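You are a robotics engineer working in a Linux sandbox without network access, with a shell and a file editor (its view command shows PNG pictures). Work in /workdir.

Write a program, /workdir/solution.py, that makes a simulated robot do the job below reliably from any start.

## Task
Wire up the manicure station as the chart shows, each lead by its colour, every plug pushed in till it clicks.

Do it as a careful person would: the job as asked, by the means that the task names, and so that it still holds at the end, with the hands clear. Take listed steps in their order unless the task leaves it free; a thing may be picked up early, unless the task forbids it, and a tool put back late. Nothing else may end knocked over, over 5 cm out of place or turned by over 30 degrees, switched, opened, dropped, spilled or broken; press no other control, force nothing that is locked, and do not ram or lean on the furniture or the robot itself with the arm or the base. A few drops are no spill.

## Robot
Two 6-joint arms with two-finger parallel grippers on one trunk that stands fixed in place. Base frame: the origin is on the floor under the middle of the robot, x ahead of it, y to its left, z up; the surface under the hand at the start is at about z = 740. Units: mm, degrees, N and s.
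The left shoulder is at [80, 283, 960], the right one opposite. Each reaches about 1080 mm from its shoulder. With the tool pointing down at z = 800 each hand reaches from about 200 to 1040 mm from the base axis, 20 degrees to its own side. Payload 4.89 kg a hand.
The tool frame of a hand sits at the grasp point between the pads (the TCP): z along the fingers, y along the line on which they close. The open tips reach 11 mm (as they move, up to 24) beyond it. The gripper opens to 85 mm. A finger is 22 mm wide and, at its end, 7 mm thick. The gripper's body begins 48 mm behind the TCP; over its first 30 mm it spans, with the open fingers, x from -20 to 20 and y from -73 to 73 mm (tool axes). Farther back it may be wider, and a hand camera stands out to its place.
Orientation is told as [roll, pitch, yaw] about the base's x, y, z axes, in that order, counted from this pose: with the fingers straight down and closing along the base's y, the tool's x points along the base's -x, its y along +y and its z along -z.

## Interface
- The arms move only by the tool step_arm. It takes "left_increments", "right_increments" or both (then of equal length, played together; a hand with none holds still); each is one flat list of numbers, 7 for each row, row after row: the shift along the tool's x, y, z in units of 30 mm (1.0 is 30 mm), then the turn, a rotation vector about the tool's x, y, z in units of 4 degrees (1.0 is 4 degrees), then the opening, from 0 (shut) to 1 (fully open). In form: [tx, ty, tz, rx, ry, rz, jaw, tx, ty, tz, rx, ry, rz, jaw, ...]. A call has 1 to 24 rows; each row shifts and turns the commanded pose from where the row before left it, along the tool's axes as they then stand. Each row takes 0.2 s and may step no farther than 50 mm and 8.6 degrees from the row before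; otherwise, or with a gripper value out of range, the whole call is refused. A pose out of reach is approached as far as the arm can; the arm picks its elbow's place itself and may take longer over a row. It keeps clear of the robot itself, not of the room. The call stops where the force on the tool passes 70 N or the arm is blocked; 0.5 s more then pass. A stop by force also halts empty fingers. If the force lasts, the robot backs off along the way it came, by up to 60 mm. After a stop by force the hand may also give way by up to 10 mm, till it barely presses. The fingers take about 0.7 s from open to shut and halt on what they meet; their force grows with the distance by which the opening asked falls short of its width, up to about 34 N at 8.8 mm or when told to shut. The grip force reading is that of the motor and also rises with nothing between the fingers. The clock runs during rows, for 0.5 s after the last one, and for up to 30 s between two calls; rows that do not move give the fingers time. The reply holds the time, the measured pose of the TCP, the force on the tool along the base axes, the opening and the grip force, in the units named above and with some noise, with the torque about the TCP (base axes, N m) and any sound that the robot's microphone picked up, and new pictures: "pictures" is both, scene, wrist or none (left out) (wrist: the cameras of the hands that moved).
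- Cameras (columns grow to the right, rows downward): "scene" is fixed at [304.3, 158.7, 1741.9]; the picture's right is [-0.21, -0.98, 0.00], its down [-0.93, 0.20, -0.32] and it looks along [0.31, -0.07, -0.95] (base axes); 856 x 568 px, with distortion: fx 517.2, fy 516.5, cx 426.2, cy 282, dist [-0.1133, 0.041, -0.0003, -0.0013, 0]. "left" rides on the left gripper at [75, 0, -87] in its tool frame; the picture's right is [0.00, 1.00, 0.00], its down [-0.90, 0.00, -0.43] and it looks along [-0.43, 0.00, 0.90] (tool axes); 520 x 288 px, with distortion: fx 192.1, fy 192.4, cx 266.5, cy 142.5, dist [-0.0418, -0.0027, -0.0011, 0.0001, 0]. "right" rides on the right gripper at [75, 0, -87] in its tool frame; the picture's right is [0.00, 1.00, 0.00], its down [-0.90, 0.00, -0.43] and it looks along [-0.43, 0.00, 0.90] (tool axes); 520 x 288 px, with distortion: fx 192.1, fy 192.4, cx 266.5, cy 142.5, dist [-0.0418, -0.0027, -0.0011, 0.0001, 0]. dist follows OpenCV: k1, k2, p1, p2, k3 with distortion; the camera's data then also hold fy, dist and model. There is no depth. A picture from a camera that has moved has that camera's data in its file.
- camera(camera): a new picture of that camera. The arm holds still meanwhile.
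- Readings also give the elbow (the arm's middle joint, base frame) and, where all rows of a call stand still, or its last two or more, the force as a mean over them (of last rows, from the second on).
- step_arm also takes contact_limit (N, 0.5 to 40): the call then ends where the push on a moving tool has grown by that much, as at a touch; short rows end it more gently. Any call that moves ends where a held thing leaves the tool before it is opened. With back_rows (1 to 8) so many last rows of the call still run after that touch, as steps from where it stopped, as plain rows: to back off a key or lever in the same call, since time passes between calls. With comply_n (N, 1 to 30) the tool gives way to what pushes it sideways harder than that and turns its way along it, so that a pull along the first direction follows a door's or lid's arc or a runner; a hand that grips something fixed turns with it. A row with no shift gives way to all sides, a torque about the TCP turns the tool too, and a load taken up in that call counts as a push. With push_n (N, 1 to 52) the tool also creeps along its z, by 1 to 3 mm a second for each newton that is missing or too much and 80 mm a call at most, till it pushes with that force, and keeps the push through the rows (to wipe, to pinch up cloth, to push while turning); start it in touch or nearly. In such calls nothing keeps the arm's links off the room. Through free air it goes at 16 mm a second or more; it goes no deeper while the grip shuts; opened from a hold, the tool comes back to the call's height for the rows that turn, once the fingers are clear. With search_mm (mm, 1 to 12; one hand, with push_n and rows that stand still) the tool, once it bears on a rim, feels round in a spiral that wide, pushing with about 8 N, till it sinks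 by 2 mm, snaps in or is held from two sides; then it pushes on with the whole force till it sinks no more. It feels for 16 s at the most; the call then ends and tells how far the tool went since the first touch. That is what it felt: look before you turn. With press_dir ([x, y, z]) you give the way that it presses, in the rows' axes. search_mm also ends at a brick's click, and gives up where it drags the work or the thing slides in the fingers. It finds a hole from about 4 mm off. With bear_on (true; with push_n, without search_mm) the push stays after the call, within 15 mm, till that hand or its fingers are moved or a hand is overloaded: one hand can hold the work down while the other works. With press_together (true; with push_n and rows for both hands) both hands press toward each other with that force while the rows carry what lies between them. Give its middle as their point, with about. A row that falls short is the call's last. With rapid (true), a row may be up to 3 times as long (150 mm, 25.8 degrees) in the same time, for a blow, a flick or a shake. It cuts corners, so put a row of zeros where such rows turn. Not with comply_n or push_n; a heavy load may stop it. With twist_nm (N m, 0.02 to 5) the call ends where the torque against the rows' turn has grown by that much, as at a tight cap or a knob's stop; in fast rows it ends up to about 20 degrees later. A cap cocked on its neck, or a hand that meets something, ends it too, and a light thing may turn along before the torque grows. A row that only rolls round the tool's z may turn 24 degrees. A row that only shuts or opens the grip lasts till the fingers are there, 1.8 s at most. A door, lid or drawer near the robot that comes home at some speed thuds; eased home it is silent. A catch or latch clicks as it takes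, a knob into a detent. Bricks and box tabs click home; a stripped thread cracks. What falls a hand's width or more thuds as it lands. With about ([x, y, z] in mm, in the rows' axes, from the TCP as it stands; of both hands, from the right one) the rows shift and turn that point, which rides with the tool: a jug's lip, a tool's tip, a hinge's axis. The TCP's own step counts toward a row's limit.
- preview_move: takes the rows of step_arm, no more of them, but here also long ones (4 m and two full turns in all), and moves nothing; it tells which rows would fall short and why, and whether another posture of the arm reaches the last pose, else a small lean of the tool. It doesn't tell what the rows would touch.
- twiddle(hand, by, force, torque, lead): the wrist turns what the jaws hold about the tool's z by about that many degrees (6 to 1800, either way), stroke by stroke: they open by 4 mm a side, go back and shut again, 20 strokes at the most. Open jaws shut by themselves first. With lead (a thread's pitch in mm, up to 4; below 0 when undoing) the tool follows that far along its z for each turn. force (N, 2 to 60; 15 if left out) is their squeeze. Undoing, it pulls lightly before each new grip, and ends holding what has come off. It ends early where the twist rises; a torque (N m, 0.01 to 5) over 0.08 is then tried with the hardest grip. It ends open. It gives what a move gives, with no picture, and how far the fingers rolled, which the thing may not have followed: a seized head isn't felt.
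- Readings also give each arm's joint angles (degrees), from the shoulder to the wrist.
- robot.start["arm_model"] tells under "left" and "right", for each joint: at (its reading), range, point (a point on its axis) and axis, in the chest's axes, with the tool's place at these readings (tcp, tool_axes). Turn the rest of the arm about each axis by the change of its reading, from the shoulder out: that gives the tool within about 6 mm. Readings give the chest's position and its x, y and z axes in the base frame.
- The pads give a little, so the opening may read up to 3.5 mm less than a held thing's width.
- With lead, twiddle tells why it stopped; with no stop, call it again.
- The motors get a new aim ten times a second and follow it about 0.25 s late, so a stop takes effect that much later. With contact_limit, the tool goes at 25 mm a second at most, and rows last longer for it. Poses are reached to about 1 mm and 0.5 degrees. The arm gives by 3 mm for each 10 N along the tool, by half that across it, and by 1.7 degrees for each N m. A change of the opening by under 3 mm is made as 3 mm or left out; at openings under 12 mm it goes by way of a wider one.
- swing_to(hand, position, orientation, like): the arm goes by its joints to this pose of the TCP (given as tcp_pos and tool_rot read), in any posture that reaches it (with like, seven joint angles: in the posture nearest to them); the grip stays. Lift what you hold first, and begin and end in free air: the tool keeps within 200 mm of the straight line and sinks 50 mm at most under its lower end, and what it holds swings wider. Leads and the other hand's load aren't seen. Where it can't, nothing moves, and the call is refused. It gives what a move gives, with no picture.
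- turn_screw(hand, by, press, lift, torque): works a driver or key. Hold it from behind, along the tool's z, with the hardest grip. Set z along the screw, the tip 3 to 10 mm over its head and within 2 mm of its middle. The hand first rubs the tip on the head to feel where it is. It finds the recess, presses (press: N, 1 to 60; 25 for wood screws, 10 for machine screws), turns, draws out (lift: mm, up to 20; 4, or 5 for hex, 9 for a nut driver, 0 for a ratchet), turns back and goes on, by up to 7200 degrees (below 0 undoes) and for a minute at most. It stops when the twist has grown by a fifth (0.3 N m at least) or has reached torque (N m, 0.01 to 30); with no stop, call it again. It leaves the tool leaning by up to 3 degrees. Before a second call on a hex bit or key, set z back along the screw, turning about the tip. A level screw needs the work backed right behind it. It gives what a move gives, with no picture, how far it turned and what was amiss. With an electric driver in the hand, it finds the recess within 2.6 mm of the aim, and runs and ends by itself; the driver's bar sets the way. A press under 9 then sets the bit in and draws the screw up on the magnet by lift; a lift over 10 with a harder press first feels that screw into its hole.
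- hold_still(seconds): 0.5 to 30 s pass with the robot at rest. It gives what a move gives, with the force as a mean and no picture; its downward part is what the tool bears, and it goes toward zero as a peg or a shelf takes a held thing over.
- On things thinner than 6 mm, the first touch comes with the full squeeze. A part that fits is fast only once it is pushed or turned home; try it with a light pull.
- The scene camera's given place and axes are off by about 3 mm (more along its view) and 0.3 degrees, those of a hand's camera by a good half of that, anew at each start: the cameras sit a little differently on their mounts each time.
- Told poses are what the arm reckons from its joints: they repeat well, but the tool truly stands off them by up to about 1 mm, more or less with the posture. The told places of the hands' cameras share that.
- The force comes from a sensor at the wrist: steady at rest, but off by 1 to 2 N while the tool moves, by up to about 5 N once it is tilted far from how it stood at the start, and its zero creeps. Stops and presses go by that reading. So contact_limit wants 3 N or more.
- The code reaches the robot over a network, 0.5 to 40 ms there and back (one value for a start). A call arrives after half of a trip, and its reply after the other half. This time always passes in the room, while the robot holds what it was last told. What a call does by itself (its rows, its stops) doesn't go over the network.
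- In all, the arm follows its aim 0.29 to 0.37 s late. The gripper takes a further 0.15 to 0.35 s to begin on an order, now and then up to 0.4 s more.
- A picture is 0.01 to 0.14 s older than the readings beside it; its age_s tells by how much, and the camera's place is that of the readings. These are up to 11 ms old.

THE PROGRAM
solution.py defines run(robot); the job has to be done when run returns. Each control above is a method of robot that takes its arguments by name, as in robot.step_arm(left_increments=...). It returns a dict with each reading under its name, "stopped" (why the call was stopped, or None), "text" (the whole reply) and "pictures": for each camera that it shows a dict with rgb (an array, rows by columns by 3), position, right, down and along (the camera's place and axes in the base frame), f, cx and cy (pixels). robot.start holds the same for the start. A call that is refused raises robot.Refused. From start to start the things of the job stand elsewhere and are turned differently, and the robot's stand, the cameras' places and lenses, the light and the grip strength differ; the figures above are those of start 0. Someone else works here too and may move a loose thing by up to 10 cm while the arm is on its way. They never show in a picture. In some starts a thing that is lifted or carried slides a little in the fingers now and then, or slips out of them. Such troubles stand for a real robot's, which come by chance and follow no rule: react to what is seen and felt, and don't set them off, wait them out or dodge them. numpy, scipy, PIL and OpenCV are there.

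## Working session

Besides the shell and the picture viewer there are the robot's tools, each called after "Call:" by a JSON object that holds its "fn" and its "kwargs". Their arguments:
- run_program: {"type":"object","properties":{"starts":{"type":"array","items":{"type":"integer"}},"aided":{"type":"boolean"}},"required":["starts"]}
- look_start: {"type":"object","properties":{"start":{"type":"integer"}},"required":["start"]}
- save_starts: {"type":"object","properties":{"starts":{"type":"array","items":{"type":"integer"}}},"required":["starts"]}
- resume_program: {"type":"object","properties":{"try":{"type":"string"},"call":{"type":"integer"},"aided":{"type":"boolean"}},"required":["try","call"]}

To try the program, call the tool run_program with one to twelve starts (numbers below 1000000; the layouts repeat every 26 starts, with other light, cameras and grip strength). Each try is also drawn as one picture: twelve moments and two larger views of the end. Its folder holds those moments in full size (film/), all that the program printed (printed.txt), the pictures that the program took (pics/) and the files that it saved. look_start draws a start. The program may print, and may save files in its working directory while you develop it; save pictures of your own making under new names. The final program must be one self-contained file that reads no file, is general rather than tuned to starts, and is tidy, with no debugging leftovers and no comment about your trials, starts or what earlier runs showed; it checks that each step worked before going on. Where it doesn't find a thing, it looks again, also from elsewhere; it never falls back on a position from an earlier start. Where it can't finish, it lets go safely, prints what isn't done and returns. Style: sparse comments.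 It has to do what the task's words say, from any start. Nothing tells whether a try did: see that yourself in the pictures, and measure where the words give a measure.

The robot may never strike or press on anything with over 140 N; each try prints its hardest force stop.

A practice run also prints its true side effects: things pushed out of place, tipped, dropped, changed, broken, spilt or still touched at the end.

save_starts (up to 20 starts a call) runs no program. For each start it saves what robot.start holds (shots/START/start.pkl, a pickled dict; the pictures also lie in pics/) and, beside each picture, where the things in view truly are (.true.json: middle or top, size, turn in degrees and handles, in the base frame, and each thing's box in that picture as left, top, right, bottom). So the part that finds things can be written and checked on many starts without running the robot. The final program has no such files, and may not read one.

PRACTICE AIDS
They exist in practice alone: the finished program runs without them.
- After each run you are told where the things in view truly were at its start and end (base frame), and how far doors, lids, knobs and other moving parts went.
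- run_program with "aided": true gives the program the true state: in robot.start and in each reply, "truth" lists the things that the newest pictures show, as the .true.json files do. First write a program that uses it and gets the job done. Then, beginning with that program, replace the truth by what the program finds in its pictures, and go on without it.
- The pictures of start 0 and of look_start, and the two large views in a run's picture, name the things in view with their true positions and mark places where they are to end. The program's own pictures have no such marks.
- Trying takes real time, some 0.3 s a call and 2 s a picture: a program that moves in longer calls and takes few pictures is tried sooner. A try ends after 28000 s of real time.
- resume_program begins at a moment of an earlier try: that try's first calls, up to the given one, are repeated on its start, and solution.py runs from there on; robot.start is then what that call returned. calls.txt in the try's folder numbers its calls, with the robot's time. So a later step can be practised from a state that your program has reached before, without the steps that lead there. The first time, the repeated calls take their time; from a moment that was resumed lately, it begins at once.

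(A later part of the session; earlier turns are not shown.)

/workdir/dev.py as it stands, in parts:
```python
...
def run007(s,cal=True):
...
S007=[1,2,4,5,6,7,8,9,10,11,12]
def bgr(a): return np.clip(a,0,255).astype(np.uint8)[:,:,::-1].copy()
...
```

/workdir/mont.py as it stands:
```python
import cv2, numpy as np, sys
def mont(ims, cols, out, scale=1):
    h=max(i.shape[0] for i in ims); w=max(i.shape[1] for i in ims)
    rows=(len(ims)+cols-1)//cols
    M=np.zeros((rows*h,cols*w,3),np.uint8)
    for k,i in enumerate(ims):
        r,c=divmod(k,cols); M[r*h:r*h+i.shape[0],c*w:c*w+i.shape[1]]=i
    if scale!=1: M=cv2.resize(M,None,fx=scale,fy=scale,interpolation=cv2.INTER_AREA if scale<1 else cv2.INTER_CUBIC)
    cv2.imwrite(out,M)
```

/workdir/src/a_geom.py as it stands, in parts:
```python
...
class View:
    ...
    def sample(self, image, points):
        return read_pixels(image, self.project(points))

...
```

```bash
cd /workdir && ls && cat src/a_geom.py && cat dev.py
```

```text
camt.py
dev.py
e1.py
e2.py
e3.py
lib0.py
mont.py
pics
runs
shots
solution.py
src
start0
v
"""Wire up the manicure station: five leads, ten plugs, each pushed in till it clicks."""
from collections import namedtuple
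from dataclasses import dataclass

import cv2
import numpy as np
from scipy import ndimage, optimize
from scipy.spatial.transform import Rotation

TABLE = 740.0
UP = np.array([0.0, 0.0, 1.0])
FINGERS_DOWN = np.diag([-1.0, 1.0, -1.0])
FULL_OPENING = 85.0
PAD_HALF = 11.0


def heading(yaw):
    return np.array([np.cos(np.radians(yaw)), np.sin(np.radians(yaw)), 0.0])


def frame(yaw):
    """Rows: ahead, left and up for something that points along yaw."""
    return np.array([heading(yaw), heading(yaw + 90), UP])


def orientation(roll, pitch, yaw):
    return Rotation.from_euler("xyz", [roll, pitch, yaw], degrees=True).as_matrix() @ FINGERS_DOWN


def wrap(angle):
    return (angle + 180) % 360 - 180


def corners(xs, ys, zs):
    return np.array([[x, y, z] for x in xs for y in ys for z in zs], float)


def tip_reach(opening):
    """How far the finger tips stand beyond the TCP."""
    return np.sqrt(57.0 ** 2 - (opening / 2 - 5) ** 2) - 32.6


class View:
    """A picture together with the camera that took it."""

    def __init__(self, picture, tcp=None, tool=None, opening=FULL_OPENING, shift=(0, 0, 0)):
        self.rgb = np.asarray(picture["rgb"], np.float32)
        self.axes = np.array([picture[k] for k in ("right", "down", "along")], float)
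        self.position = np.asarray(picture["position"], float) + np.asarray(shift) @ self.axes
        self.focal = np.array([picture["f"], picture.get("fy", picture["f"])])
        self.centre = np.array([picture["cx"], picture["cy"]])
        self.dist = np.asarray(picture.get("dist", np.zeros(5)), float)
        self.tcp, self.tool, self.opening = tcp, tool, opening
        self.grey = self.rgb.mean(2)
        self.clear = self._clear_of_gripper()
        self.paper = self._table_colour()

    def project(self, points):
        q = (np.asarray(points) - self.position) @ self.axes.T
        depth = np.maximum(q[..., 2], 1.0)
        x, y = np.clip(q[..., 0] / depth, -1.9, 1.9), np.clip(q[..., 1] / depth, -1.2, 1.2)
        k1, k2, p1, p2, k3 = self.dist
        r = x * x + y * y
        radial = 1 + r * (k1 + r * (k2 + r * k3))
        u = x * radial + 2 * p1 * x * y + p2 * (r + 2 * x * x)
        v = y * radial + p1 * (r + 2 * y * y) + 2 * p2 * x * y
        return np.stack([u, v], -1) * self.focal + self.centre

    def from_tool(self, points):
        return self.tcp + np.asarray(points) @ self.tool.T

    def sample(self, image, points):
        return read_pixels(image, self.project(points))

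    def _clear_of_gripper(self):
        clear = np.ones(self.grey.shape, np.uint8)
        if self.tcp is not None:
            half, tip = self.opening / 2, tip_reach(self.opening)
            for side in (-1, 1):
                pad = np.vstack([corners((-11, 11), (half, half + 7), (tip, tip - 38)),
                                 corners((-11, 11), (half + 15,), (tip - 10, tip - 38))])
                link = np.vstack([corners((-14, 14), (half + 5, half + 30), (tip - 38,)),
                                  corners((-14, 16), (7 + half * 0.2, 56 + half * 0.3), (-66,))])
                palm = corners((-17, 18), (0, 28), (-58, -70))
                for part in (pad, link, palm):
                    outline = self.project(self.from_tool(part * [1, side, 1]))
                    cv2.fillConvexPoly(clear, cv2.convexHull(outline.round().astype(np.int32)), 0)
            clear = cv2.erode(clear, np.ones((3, 3), np.uint8))
        return clear.astype(np.float32)

    def _table_colour(self):
        """The commonest light, slightly warm colour: the table top."""
        pixels = cv2.blur(self.rgb, (5, 5))[::3, ::3][self.clear[::3, ::3] > 0] + 1
        pixels = pixels[pixels.mean(1) > 0.55 * np.percentile(pixels.mean(1), 90)]
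        tint = np.log(pixels[:, [0, 2]] / pixels[:, [1]])
        counts, *edges = np.histogram2d(*tint.T, bins=(40, 50), range=((-0.2, 0.3), (-0.55, 0.05)))
        peak = np.unravel_index(ndimage.gaussian_filter(counts, 1.5).argmax(), counts.shape)
        near = np.linalg.norm(tint - [e[i] + 0.006 for e, i in zip(edges, peak)], axis=1) < 0.05
        return np.median(pixels[near] if near.any() else pixels, 0)


def read_pixels(image, pixels):
    flat = np.asarray(pixels, np.float32).reshape(-1, 2)
    grid = np.zeros((-(-len(flat) // 512) * 512, 2), np.float32)
    grid[:len(flat)] = flat
    values = cv2.remap(image, grid.reshape(-1, 512, 2), None, cv2.INTER_LINEAR)
    return values.reshape(len(grid), -1)[:len(flat)].reshape(pixels.shape[:-1] + image.shape[2:])


def finger_edges(view):
    """Points on the outline of the open pads, in the tool frame, with their edge's direction."""
    half = view.opening / 2
    edges = (((-11, half, -18), (-11, half, 6), 10),
             ((-5, half - 0.3, 10.5), (6, half - 0.3, 10.5), 7),
             ((11, half + 0.8, 9.3), (11, half + 3, 9.3), 5))
    for side in (-1, 1):
        for start, end, count in edges:
            start, end = np.array(start) * [1, side, 1], np.array(end) * [1, side, 1]
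            for share in np.linspace(0, 1, count):
                yield start + share * (end - start), end - start


def camera_shift(views):
    """Where a hand camera truly sits, in its own axes, from the outline of the open fingers."""
    steps = np.arange(-9, 9.1, 0.25)
    rows = []
    for view in views:
        for point, direction in finger_edges(view):
            place = view.from_tool(point)
            pixel = view.project(place)
            tangent = view.project(view.from_tool(point + 0.01 * direction)) - pixel
            normal = np.array([tangent[1], -tangent[0]]) / np.linalg.norm(tangent)
            inside = view.project(view.from_tool([0, np.sign(point[1]) * (view.opening / 2 + 3), -10]))
            normal *= np.sign(normal @ (pixel - inside))
            slope = ndimage.gaussian_filter1d(read_pixels(view.grey, pixel + np.outer(steps, normal)), 3, order=1)
            peak = np.argmax(slope)
            if 4 <= peak < len(steps) - 4 and slope[peak] > 0.02 * view.paper.mean():
                top = np.maximum(slope[peak - 4:peak + 5] - 0.6 * slope[peak], 0)
                moves = [normal @ (view.project(place - axis) - pixel) for axis in view.axes]
                rows.append(moves + [top @ steps[peak - 4:peak + 5] / top.sum()])
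    if len(rows) < 20:
        return np.zeros(3)
    rows = np.array(rows)
    fit = optimize.least_squares(lambda s: np.append(rows[:, :3] @ s - rows[:, 3], s / 5), np.zeros(3),
                                 loss="soft_l1", f_scale=0.25)
    return fit.x
import sys,glob,json,pickle,re,os
import numpy as np, cv2
from mont import mont
def build(): return '\n\n'.join(open(f).read() for f in sorted(glob.glob('/workdir/src/[a-y]_*.py')))
exec(compile(build(),'built','exec'))
from camt import load
def run007(s,cal=True):
    d=f'/workdir/runs/007_start{s}'; fs=[f for f in sorted(glob.glob(d+'/pics/*.png')) if not os.path.basename(f).startswith('000')]
    ls=[l for l in open(d+'/printed.txt') if l.startswith(' t ')]; out={'left':[],'right':[]}
    for f,l in zip(fs,ls):
        p=np.array(re.search(r' p \[(.*?)\]',l)[1].split(),float); r=eval(re.search(r'rot (\[.*?\])',l)[1]); w=float(re.search(r' w (\S+)',l)[1])
        out['left' if 'left' in f else 'right'].append((load(f),p,orientation(*r),w))
    V={}
    for h in out:
        sh=camera_shift([View(*a) for a in out[h][:3]]) if cal else np.zeros(3)
        V[h]=[View(*a,sh) for a in out[h]]
    return V
S007=[1,2,4,5,6,7,8,9,10,11,12]
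def bgr(a): return np.clip(a,0,255).astype(np.uint8)[:,:,::-1].copy()
def truth(s):
    T={}
    for k in (s%26,s%26+26):
        for c in ['scene','left','right']:
            f=f'/workdir/shots/{k}/pics/000_{c}.true.json'
            if os.path.exists(f):
                for t in json.load(open(f))['things']: T[(t['name'],tuple(t['centre']))]=t
    return [t for t in T.values() if 'lead' not in t['name']]
```

```bash
cd /workdir && cat lib0.py && cat e2.py && cat e3.py && cat camt.py mont.py && ls runs
```

```text
import numpy as np, cv2, pickle, time
from scipy.spatial.transform import Rotation as Rot
R0=np.diag([-1.,1.,-1.])
def rpy(r,p,y): return Rot.from_euler('xyz',[r,p,y],degrees=True).as_matrix()@R0
def tool(yaw=0,tilt=0): return rpy(0,-tilt,yaw)
class Arm:
    def __init__(s,robot,side):
        s.r=robot; s.side=side; s.take(robot.start); s.jaw=min(1,s.last[side+'_grip_width']/85); s.sync()
    def take(s,o):
        s.last=o; s.p=np.array(o[s.side+'_tcp_pos']); s.R=rpy(*o[s.side+'_tool_rot'])
        s.f=np.array(o[s.side+'_wrist_force']); s.w=o[s.side+'_grip_width']
    def sync(s): s.cp=s.p.copy(); s.cR=s.R.copy()
    def rows(s,p,R,jaw,step=40,turn=7,n=None):
        rv=Rot.from_matrix(s.cR.T@R).as_rotvec()
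        n=n or max(1,int(np.ceil(max(np.linalg.norm(p-s.cp)/step,np.degrees(np.linalg.norm(rv))/turn))))
        out=[];Rk=s.cR
        for k in range(n):
            out.append(list(Rk.T@(p-s.cp)/n/30)+list(np.degrees(rv)/n/4)+[jaw]); Rk=Rk@Rot.from_rotvec(rv/n).as_matrix()
        return out
    def go(s,p=None,R=None,jaw=None,step=40,n=None,wait=0,**kw):
        p=s.cp if p is None else np.array(p,float); R=s.cR if R is None else R
        if jaw is not None: s.jaw=jaw
        rows=s.rows(p,R,s.jaw,step,n=n)+[[0]*6+[s.jaw]]*wait
        s.cp=p;s.cR=R
        for i in range(0,len(rows),24):
            o=s.r.step_arm(**{s.side+'_increments':[float(x) for r in rows[i:i+24] for x in r]},**kw); s.take(o)
            if o['stopped']: s.sync(); break
        return o
    def show(s,tag=''):
        o=s.last
        print(tag,'t',o['time'],'p',s.p,'cmd-p',(s.cp-s.p).round(1),'rot',o[s.side+'_tool_rot'],'f',s.f,'tq',o[s.side+'_wrist_torque'],'w',s.w,'gf',o[s.side+'_gripper_force'],'stop',o['stopped'],{k:v for k,v in o.items() if 'sound' in k or 'hear' in k})
    def look(s):
        o=s.r.camera(camera=s.side); return o
def hd(y): return np.array([np.cos(np.radians(y)),np.sin(np.radians(y)),0])
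Z=np.array([0,0,1.])
def tr(o):
    for t in o.get('truth',[]):
        if 'lead' not in t['name']: print('   ',t['name'],t['centre'],t['yaw']+90,t['tilt'])
def settle(A,p):
    for _ in range(2):
        e=p-A.p
        if np.linalg.norm(e)>.3: A.go(A.cp+e)
def job(robot,A,c,yaw,pin,sock,syaw,tilt=15):
    c=np.array(c,float); g=c+hd(yaw)*(-(38+pin)/2+10+10); g[2]=746.5
    R=tool(yaw,tilt); d=24-(6.5-1.2-11*np.sin(np.radians(tilt)))/np.cos(np.radians(tilt))
    p=g-R[:,2]*d
    A.go(p+Z*60,R,jaw=.4); A.look()
    A.go(p+Z*10); settle(A,p+Z*10); A.go(A.cp-Z*10,contact_limit=6); A.show('down'); A.look()
    A.go(jaw=0); A.show('shut'); A.look()
    A.go(A.cp+Z*40); A.show('up'); tr(A.look())
    R=tool(syaw,tilt); u=hd(syaw); p=np.array(sock)-u*(18+pin)-R[:,2]*d
    A.go(p-u*25+Z*15,R); A.go(p-u*25-Z*8); A.look(); A.go(p-u*4); settle(A,p-u*4); A.show('pre'); tr(A.look())
    for k in range(45):
        o=A.go(A.cp+u*(2 if k>10 else 1)); A.show(f'{k} s={(A.p-p)@u:.1f}')
        if k==0: print(o['text'], o.keys())
        if 'click' in o['text']: print(o['text'],o.keys()); break
        if k%8==7: A.look()
        if abs(A.f[0])>50: break
    tr(A.look())
    for k in range(3):
        A.go(A.cp+u); A.show(f'more s={(A.p-p)@u:.1f}')
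    A.go(A.cp+u*(A.f@u)*.15); A.show('relax')
    A.go(jaw=.35); A.show('open'); A.look(); A.go(A.cp+Z*60-u*20); tr(A.look()); robot.camera(camera='scene')
def run(robot):
    L=Arm(robot,'left'); R=Arm(robot,'right')
    job(robot,R,[651,-171,746],-9,30,[737.4,-215.1,768],-6)
    job(robot,L,[565,361,746],12,10,[750,245,768],0)
    L.go(L.cp+Z*150); robot.camera(camera='scene'); tr(L.look())
def run(robot):
    L=Arm(robot,'left'); R=Arm(robot,'right')
    t=[t for t in robot.start['truth'] if 'plug' not in t['name'] and 'lead' not in t['name']][0]
    off={'mini':140,'desk':0,'poli':-315,'dril':-440,'foot':-570}
    o=off.get(t['name'][:4],-170); X=50*np.ceil((t['centre'][0]-8)/50)+5; Y=t['centre'][1]-o
    if t['centre'][0]>970: X=905
    print(t,X,Y); F=X-55
    def shot(A,p,R_,**k):
        A.go(p,R_,wait=1,**k); o=A.look(); A.show()
    for y in (420,260,100): shot(L,[600,y,960],tool(0,10))
    for y in (60+Y-170-60,Y-100,Y,Y+92): shot(L,[F-75,y,822],tool(0,25))
    L.go([560,400,1000],tool(0,0))
    for y in (-380,-220,-60): shot(R,[600,y,960],tool(0,10))
    for y in (Y-200,Y-315,Y-440,Y-570): shot(R,[F-75,y,822],tool(0,25))
import numpy as np, cv2, json, glob
from mont import mont
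def load(f):
    d=json.load(open(f.replace('.png','.json')))
    for k in ('position','right','down','along','dist'): d[k]=np.array(d[k],float)
    d['rgb']=cv2.imread(f)[:,:,::-1].copy(); return d
def proj(c,P):
    P=np.asarray(P,float); q=(P-c['position'])@np.array([c['right'],c['down'],c['along']]).T
    x=q[...,0]/q[...,2]; y=q[...,1]/q[...,2]; k1,k2,p1,p2,k3=c['dist']; r=x*x+y*y
    g=1+k1*r+k2*r*r+k3*r**3
    return np.stack([c['f']*(x*g+2*p1*x*y+p2*(r+2*x*x))+c['cx'],c['fy']*(y*g+p1*(r+2*y*y)+2*p2*x*y)+c['cy']],-1)
def ray(c,uv):
    K=np.array([[c['f'],0,c['cx']],[0,c['fy'],c['cy']],[0,0,1]])
    x,y=cv2.undistortPoints(np.array([[uv]],float),K,c['dist'])[0,0]
    d=x*c['right']+y*c['down']+c['along']; return d/np.linalg.norm(d)
def tri(obs):
    A=np.zeros((3,3));b=np.zeros(3)
    for c,uv in obs:
        d=ray(c,uv);M=np.eye(3)-np.outer(d,d);A+=M;b+=M@c['position']
    P=np.linalg.solve(A,b); return P,[(proj(c,P)-uv).round(1) for c,uv in obs]
def rect(c,o,eu,ev,us,vs):
    P=np.array(o)+us[None,:,None]*np.array(eu)+vs[:,None,None]*np.array(ev)
    uv=proj(c,P).astype(np.float32)
    return cv2.remap(c['rgb'],uv[...,0],uv[...,1],cv2.INTER_CUBIC)
import cv2, numpy as np, sys
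def mont(ims, cols, out, scale=1):
    h=max(i.shape[0] for i in ims); w=max(i.shape[1] for i in ims)
    rows=(len(ims)+cols-1)//cols
    M=np.zeros((rows*h,cols*w,3),np.uint8)
    for k,i in enumerate(ims):
        r,c=divmod(k,cols); M[r*h:r*h+i.shape[0],c*w:c*w+i.shape[1]]=i
    if scale!=1: M=cv2.resize(M,None,fx=scale,fy=scale,interpolation=cv2.INTER_AREA if scale<1 else cv2.INTER_CUBIC)
    cv2.imwrite(out,M)
002_start1
004_start0
005_start0
006_start0
007_start1
007_start10
007_start11
007_start12
007_start2
007_start3
007_start4
007_start5
007_start6
007_start7
007_start8
007_start9
```

View /workdir/start0/pics/000_scene.png

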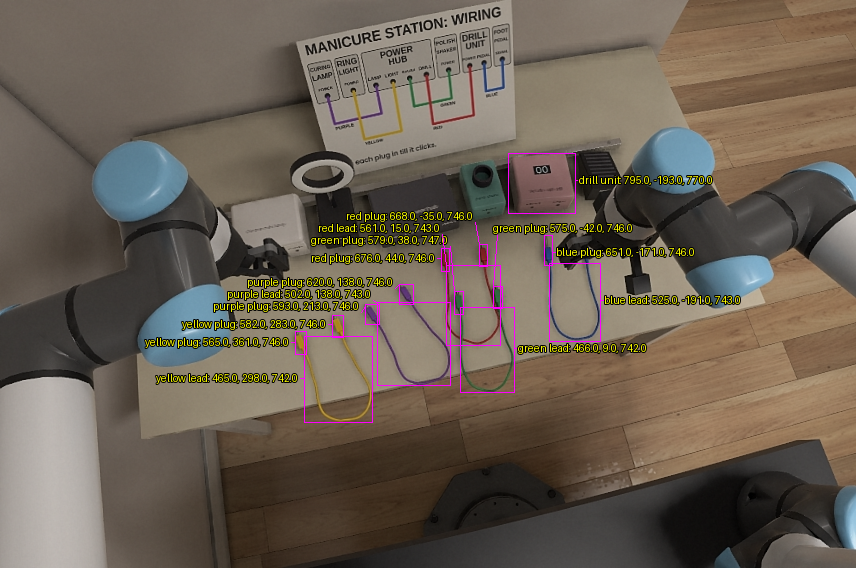

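```bash
cd /workdir && cat > t1.py <<'E'
from dev import *
s=int(sys.argv[1])
V=run007(s)
ims=[bgr(v.rgb)[::-1,::-1] for v in V['left']+V['right']]
mont(ims,3,'v/a.png')
E
python t1.py 5; cat runs/007_start5/printed.txt | head -3 | cut -c1-600; ls runs/007_start5 runs/007_start5/film
```

```text
{'name': 'polish shaker', 'centre': [872.0, -67.0, 781.0], 'size': [75.0, 110.0, 82.0], 'yaw': -92.0, 'tilt': 0, 'foot_top_z': [740.0, 822.0]} 905.0 248.0
 t 1.7 p [600.1 420.1 959.8] cmd-p [-0.1 -0.1  0.2] rot [0.0, -10.0, -0.1] f [ 0.  -0.4  0.1] tq [0.03, 0.01, 0.02] w 85.2 gf 0.1 stop None {}
 t 3.4 p [599.9 260.6 959.9] cmd-p [ 0.1 -0.6  0.1] rot [0.1, -10.0, -0.1] f [0.  0.3 0.6] tq [-0.08, 0.04, -0.02] w 85.2 gf 0.0 stop None {}
runs/007_start5:
calls.txt
film
film.png
pics
printed.txt
solution.py

runs/007_start5/film:
00_0s.png
01_0s.png
02_5s.png
03_5s.png
04_11s.png
05_11s.png
06_18s.png
07_18s.png
08_23s.png
09_23s.png
10_26s.png
11_26s.png
```

View /workdir/v/a.png

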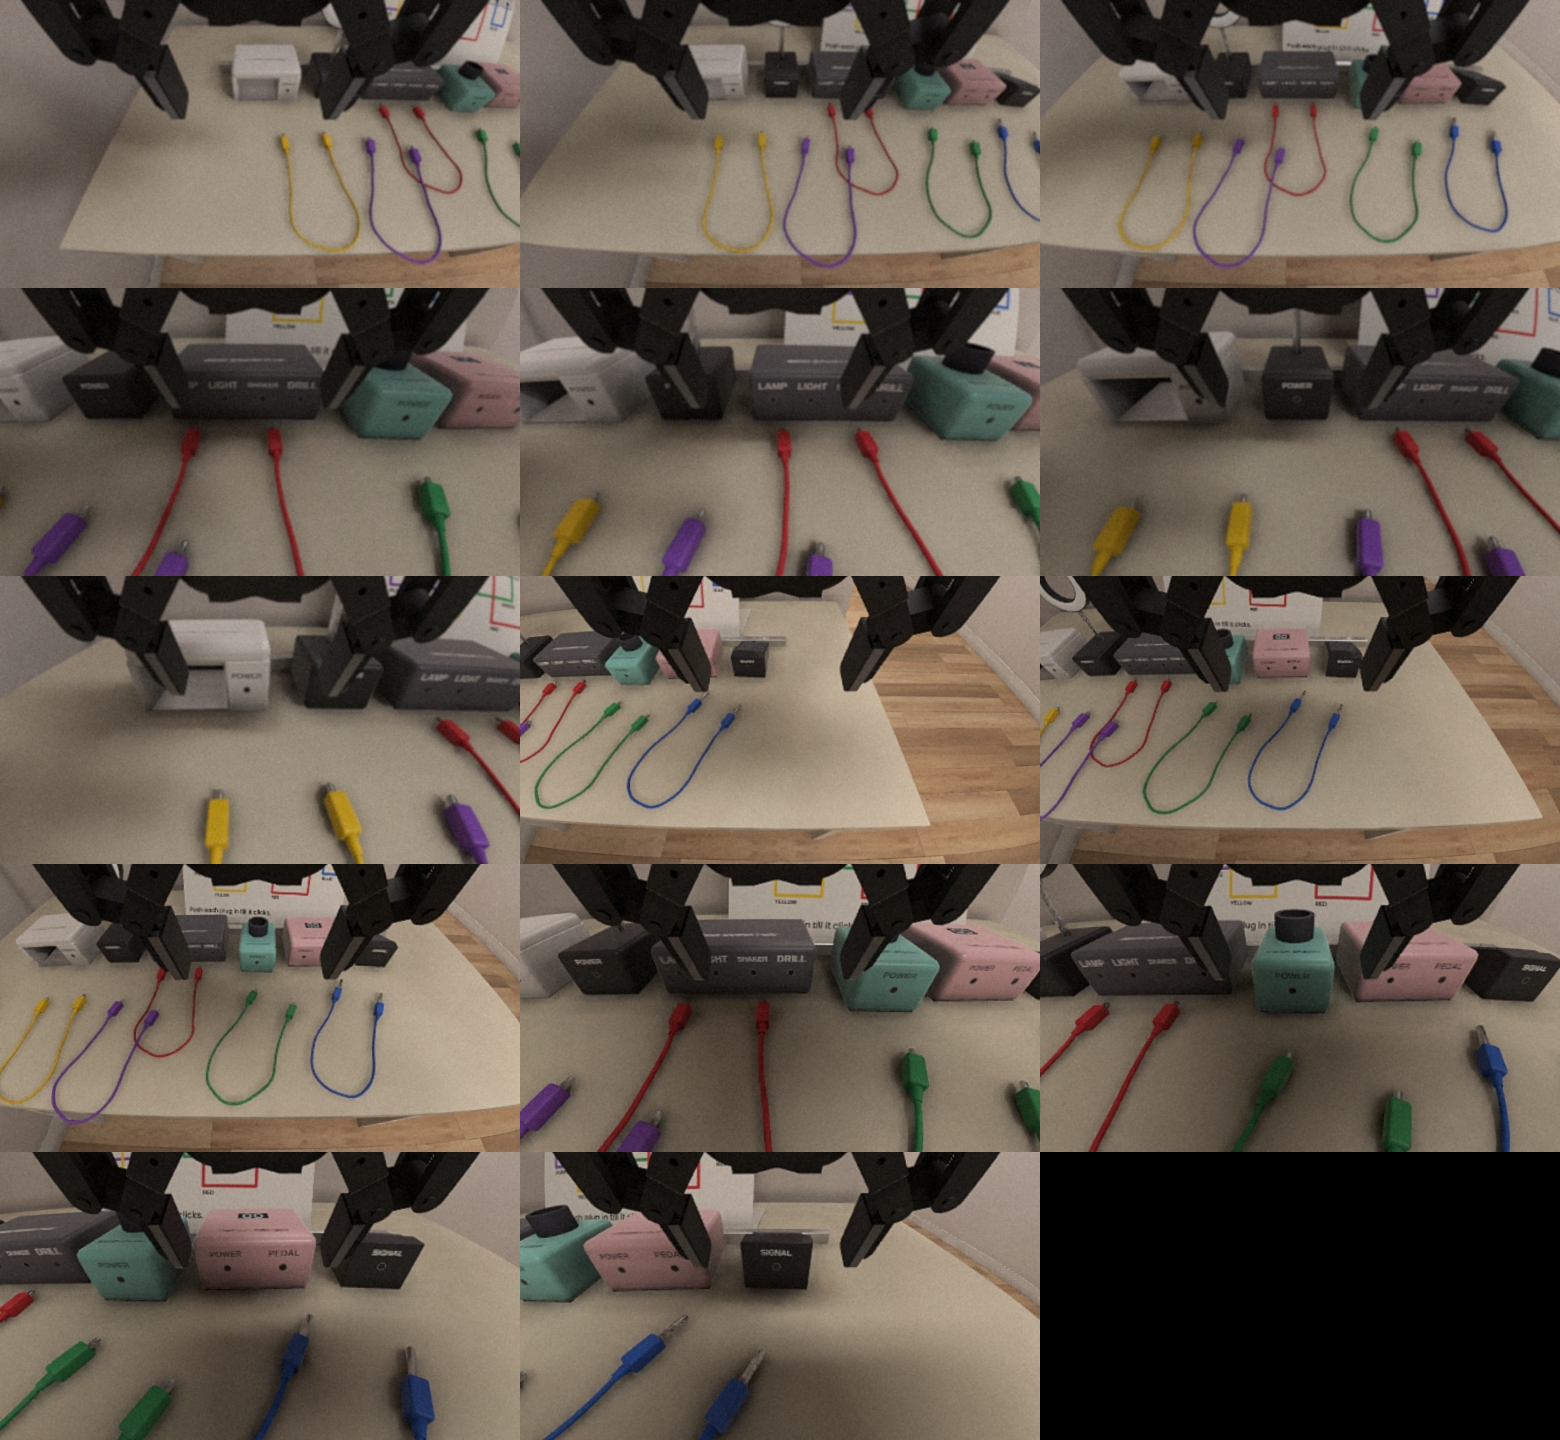

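```bash
cd /workdir && ls runs/006_start0/pics/*.png | xargs -n1 basename | tr '\n' ' '; cat > t1.py <<'E'
from dev import *
fs=[f for f in sorted(glob.glob('runs/006_start0/pics/*.png')) if 'scene' not in f and '000_' not in f]
ims=[]
for f in fs:
    i=cv2.imread(f)[::-1,::-1][0:288,130:380].copy(); cv2.putText(i,os.path.basename(f),(5,280),0,.5,(255,255,255)); ims.append(i)
mont(ims[:6]+ims[-9:],5,'v/a.png',1.4)
E
python t1.py
```

```text
000_left.png 000_right.png 000_scene.png 002_right.png 005_right.png 008_right.png 010_right.png 013_right.png 015_right.png 026_right.png 036_right.png 046_right.png 057_right.png 067_right.png 069_right.png 076_right.png 078_right.png 079_scene.png 081_left.png 087_left.png 089_left.png 091_left.png 094_left.png 099_left.png 109_left.png 120_left.png 130_left.png 133_left.png 140_left.png 142_left.png 144_scene.png 146_scene.png 147_left.png 
```

View /workdir/v/a.png

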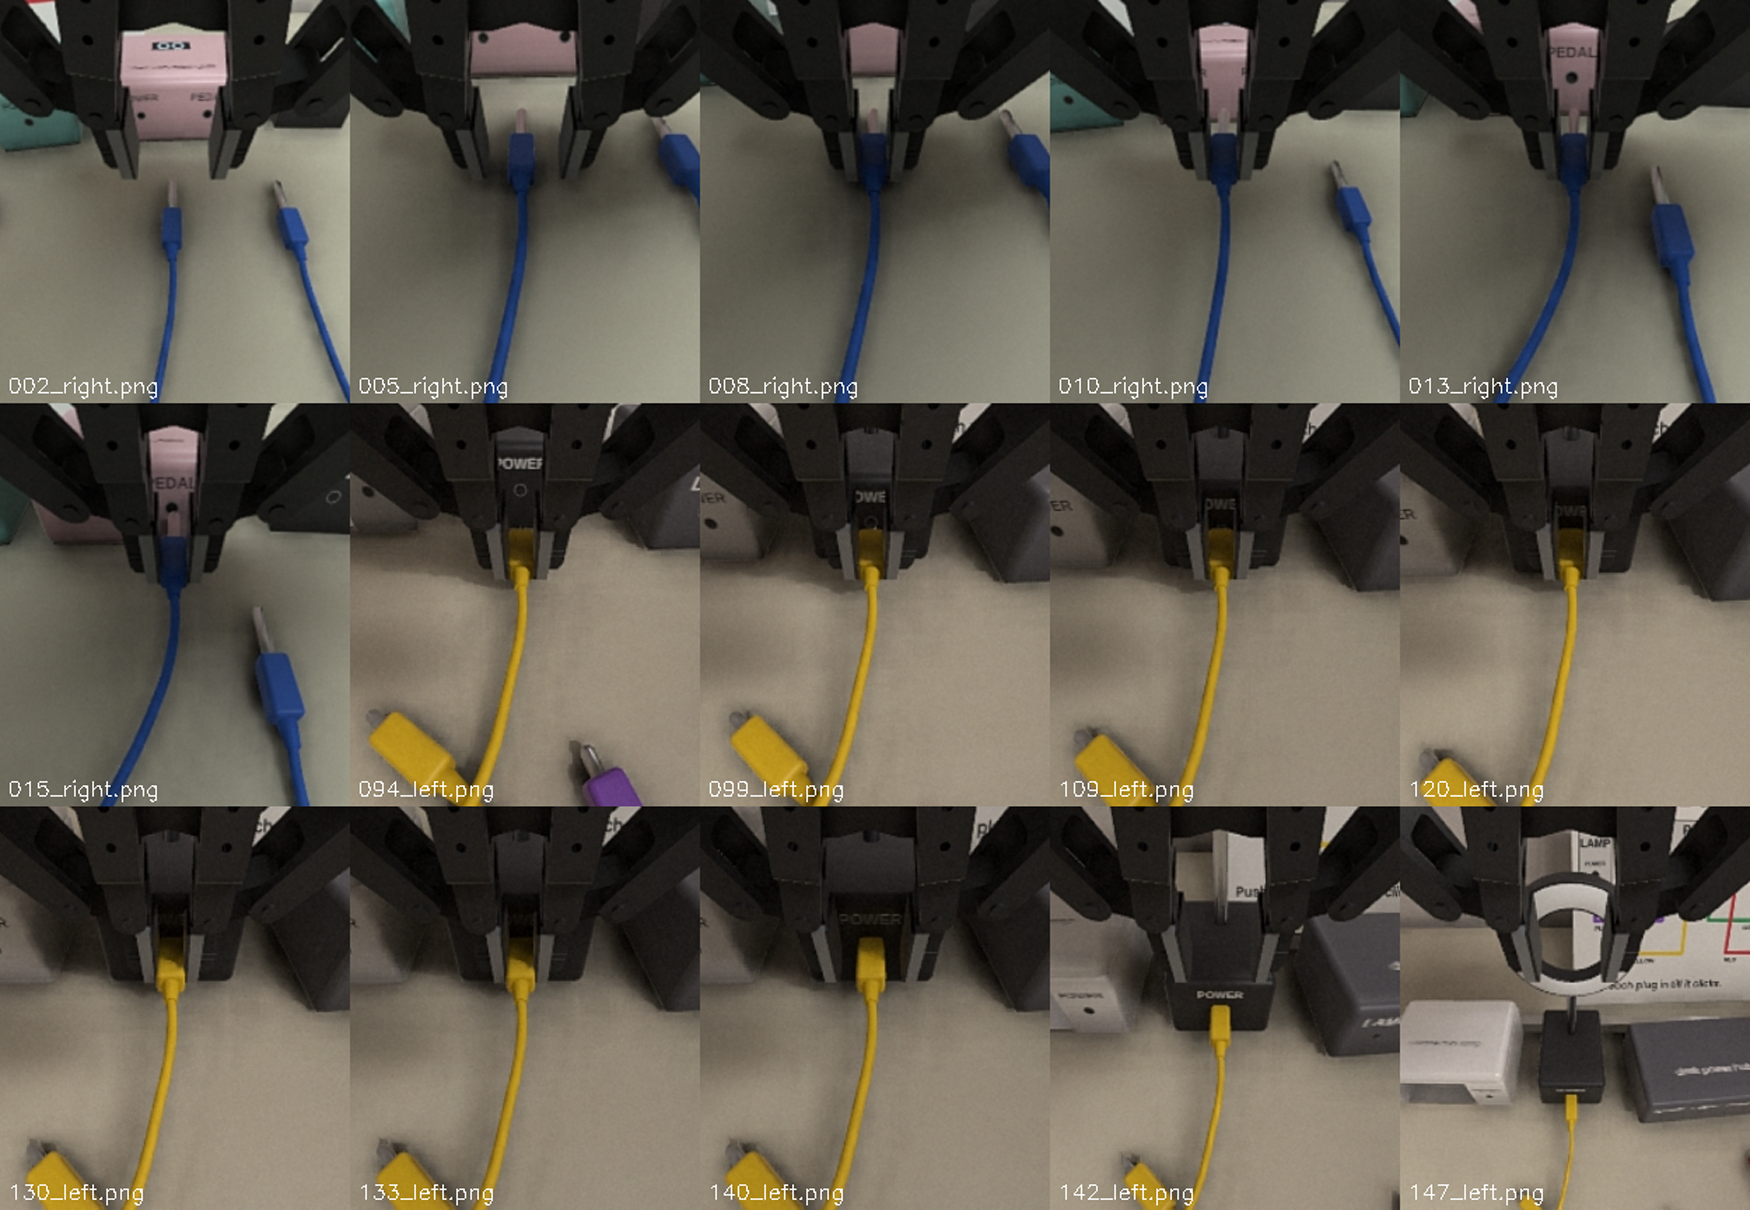

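```bash
cd /workdir && cat > t1.py <<'E'
from dev import *
import pickle
D={s:run007(s) for s in S007}
ims=[]
xs=np.arange(640,1160,2.); ys=np.arange(600,-560,-2.)
for s in S007:
    vs=D[s]['left'][:3]+D[s]['right'][:3]
    acc=0;w=0
    for v in vs:
        P=np.stack(np.broadcast_arrays(xs[::-1,None],ys[None,:],TABLE+55),-1)
        c=v.sample(v.clear,P)
        d=np.linalg.norm(P-v.position,axis=-1); c=c*(300/d)**4
        acc=acc+v.sample(v.rgb/v.paper,P)*c[...,None]; w=w+c
    im=bgr(acc/(w[...,None]+1e-6)*170); cv2.putText(im,str(s),(5,20),0,.6,(0,0,255)); ims.append(im)
mont(ims,3,'v/a.png')
E
python t1.py
```

```text
(no output)
```

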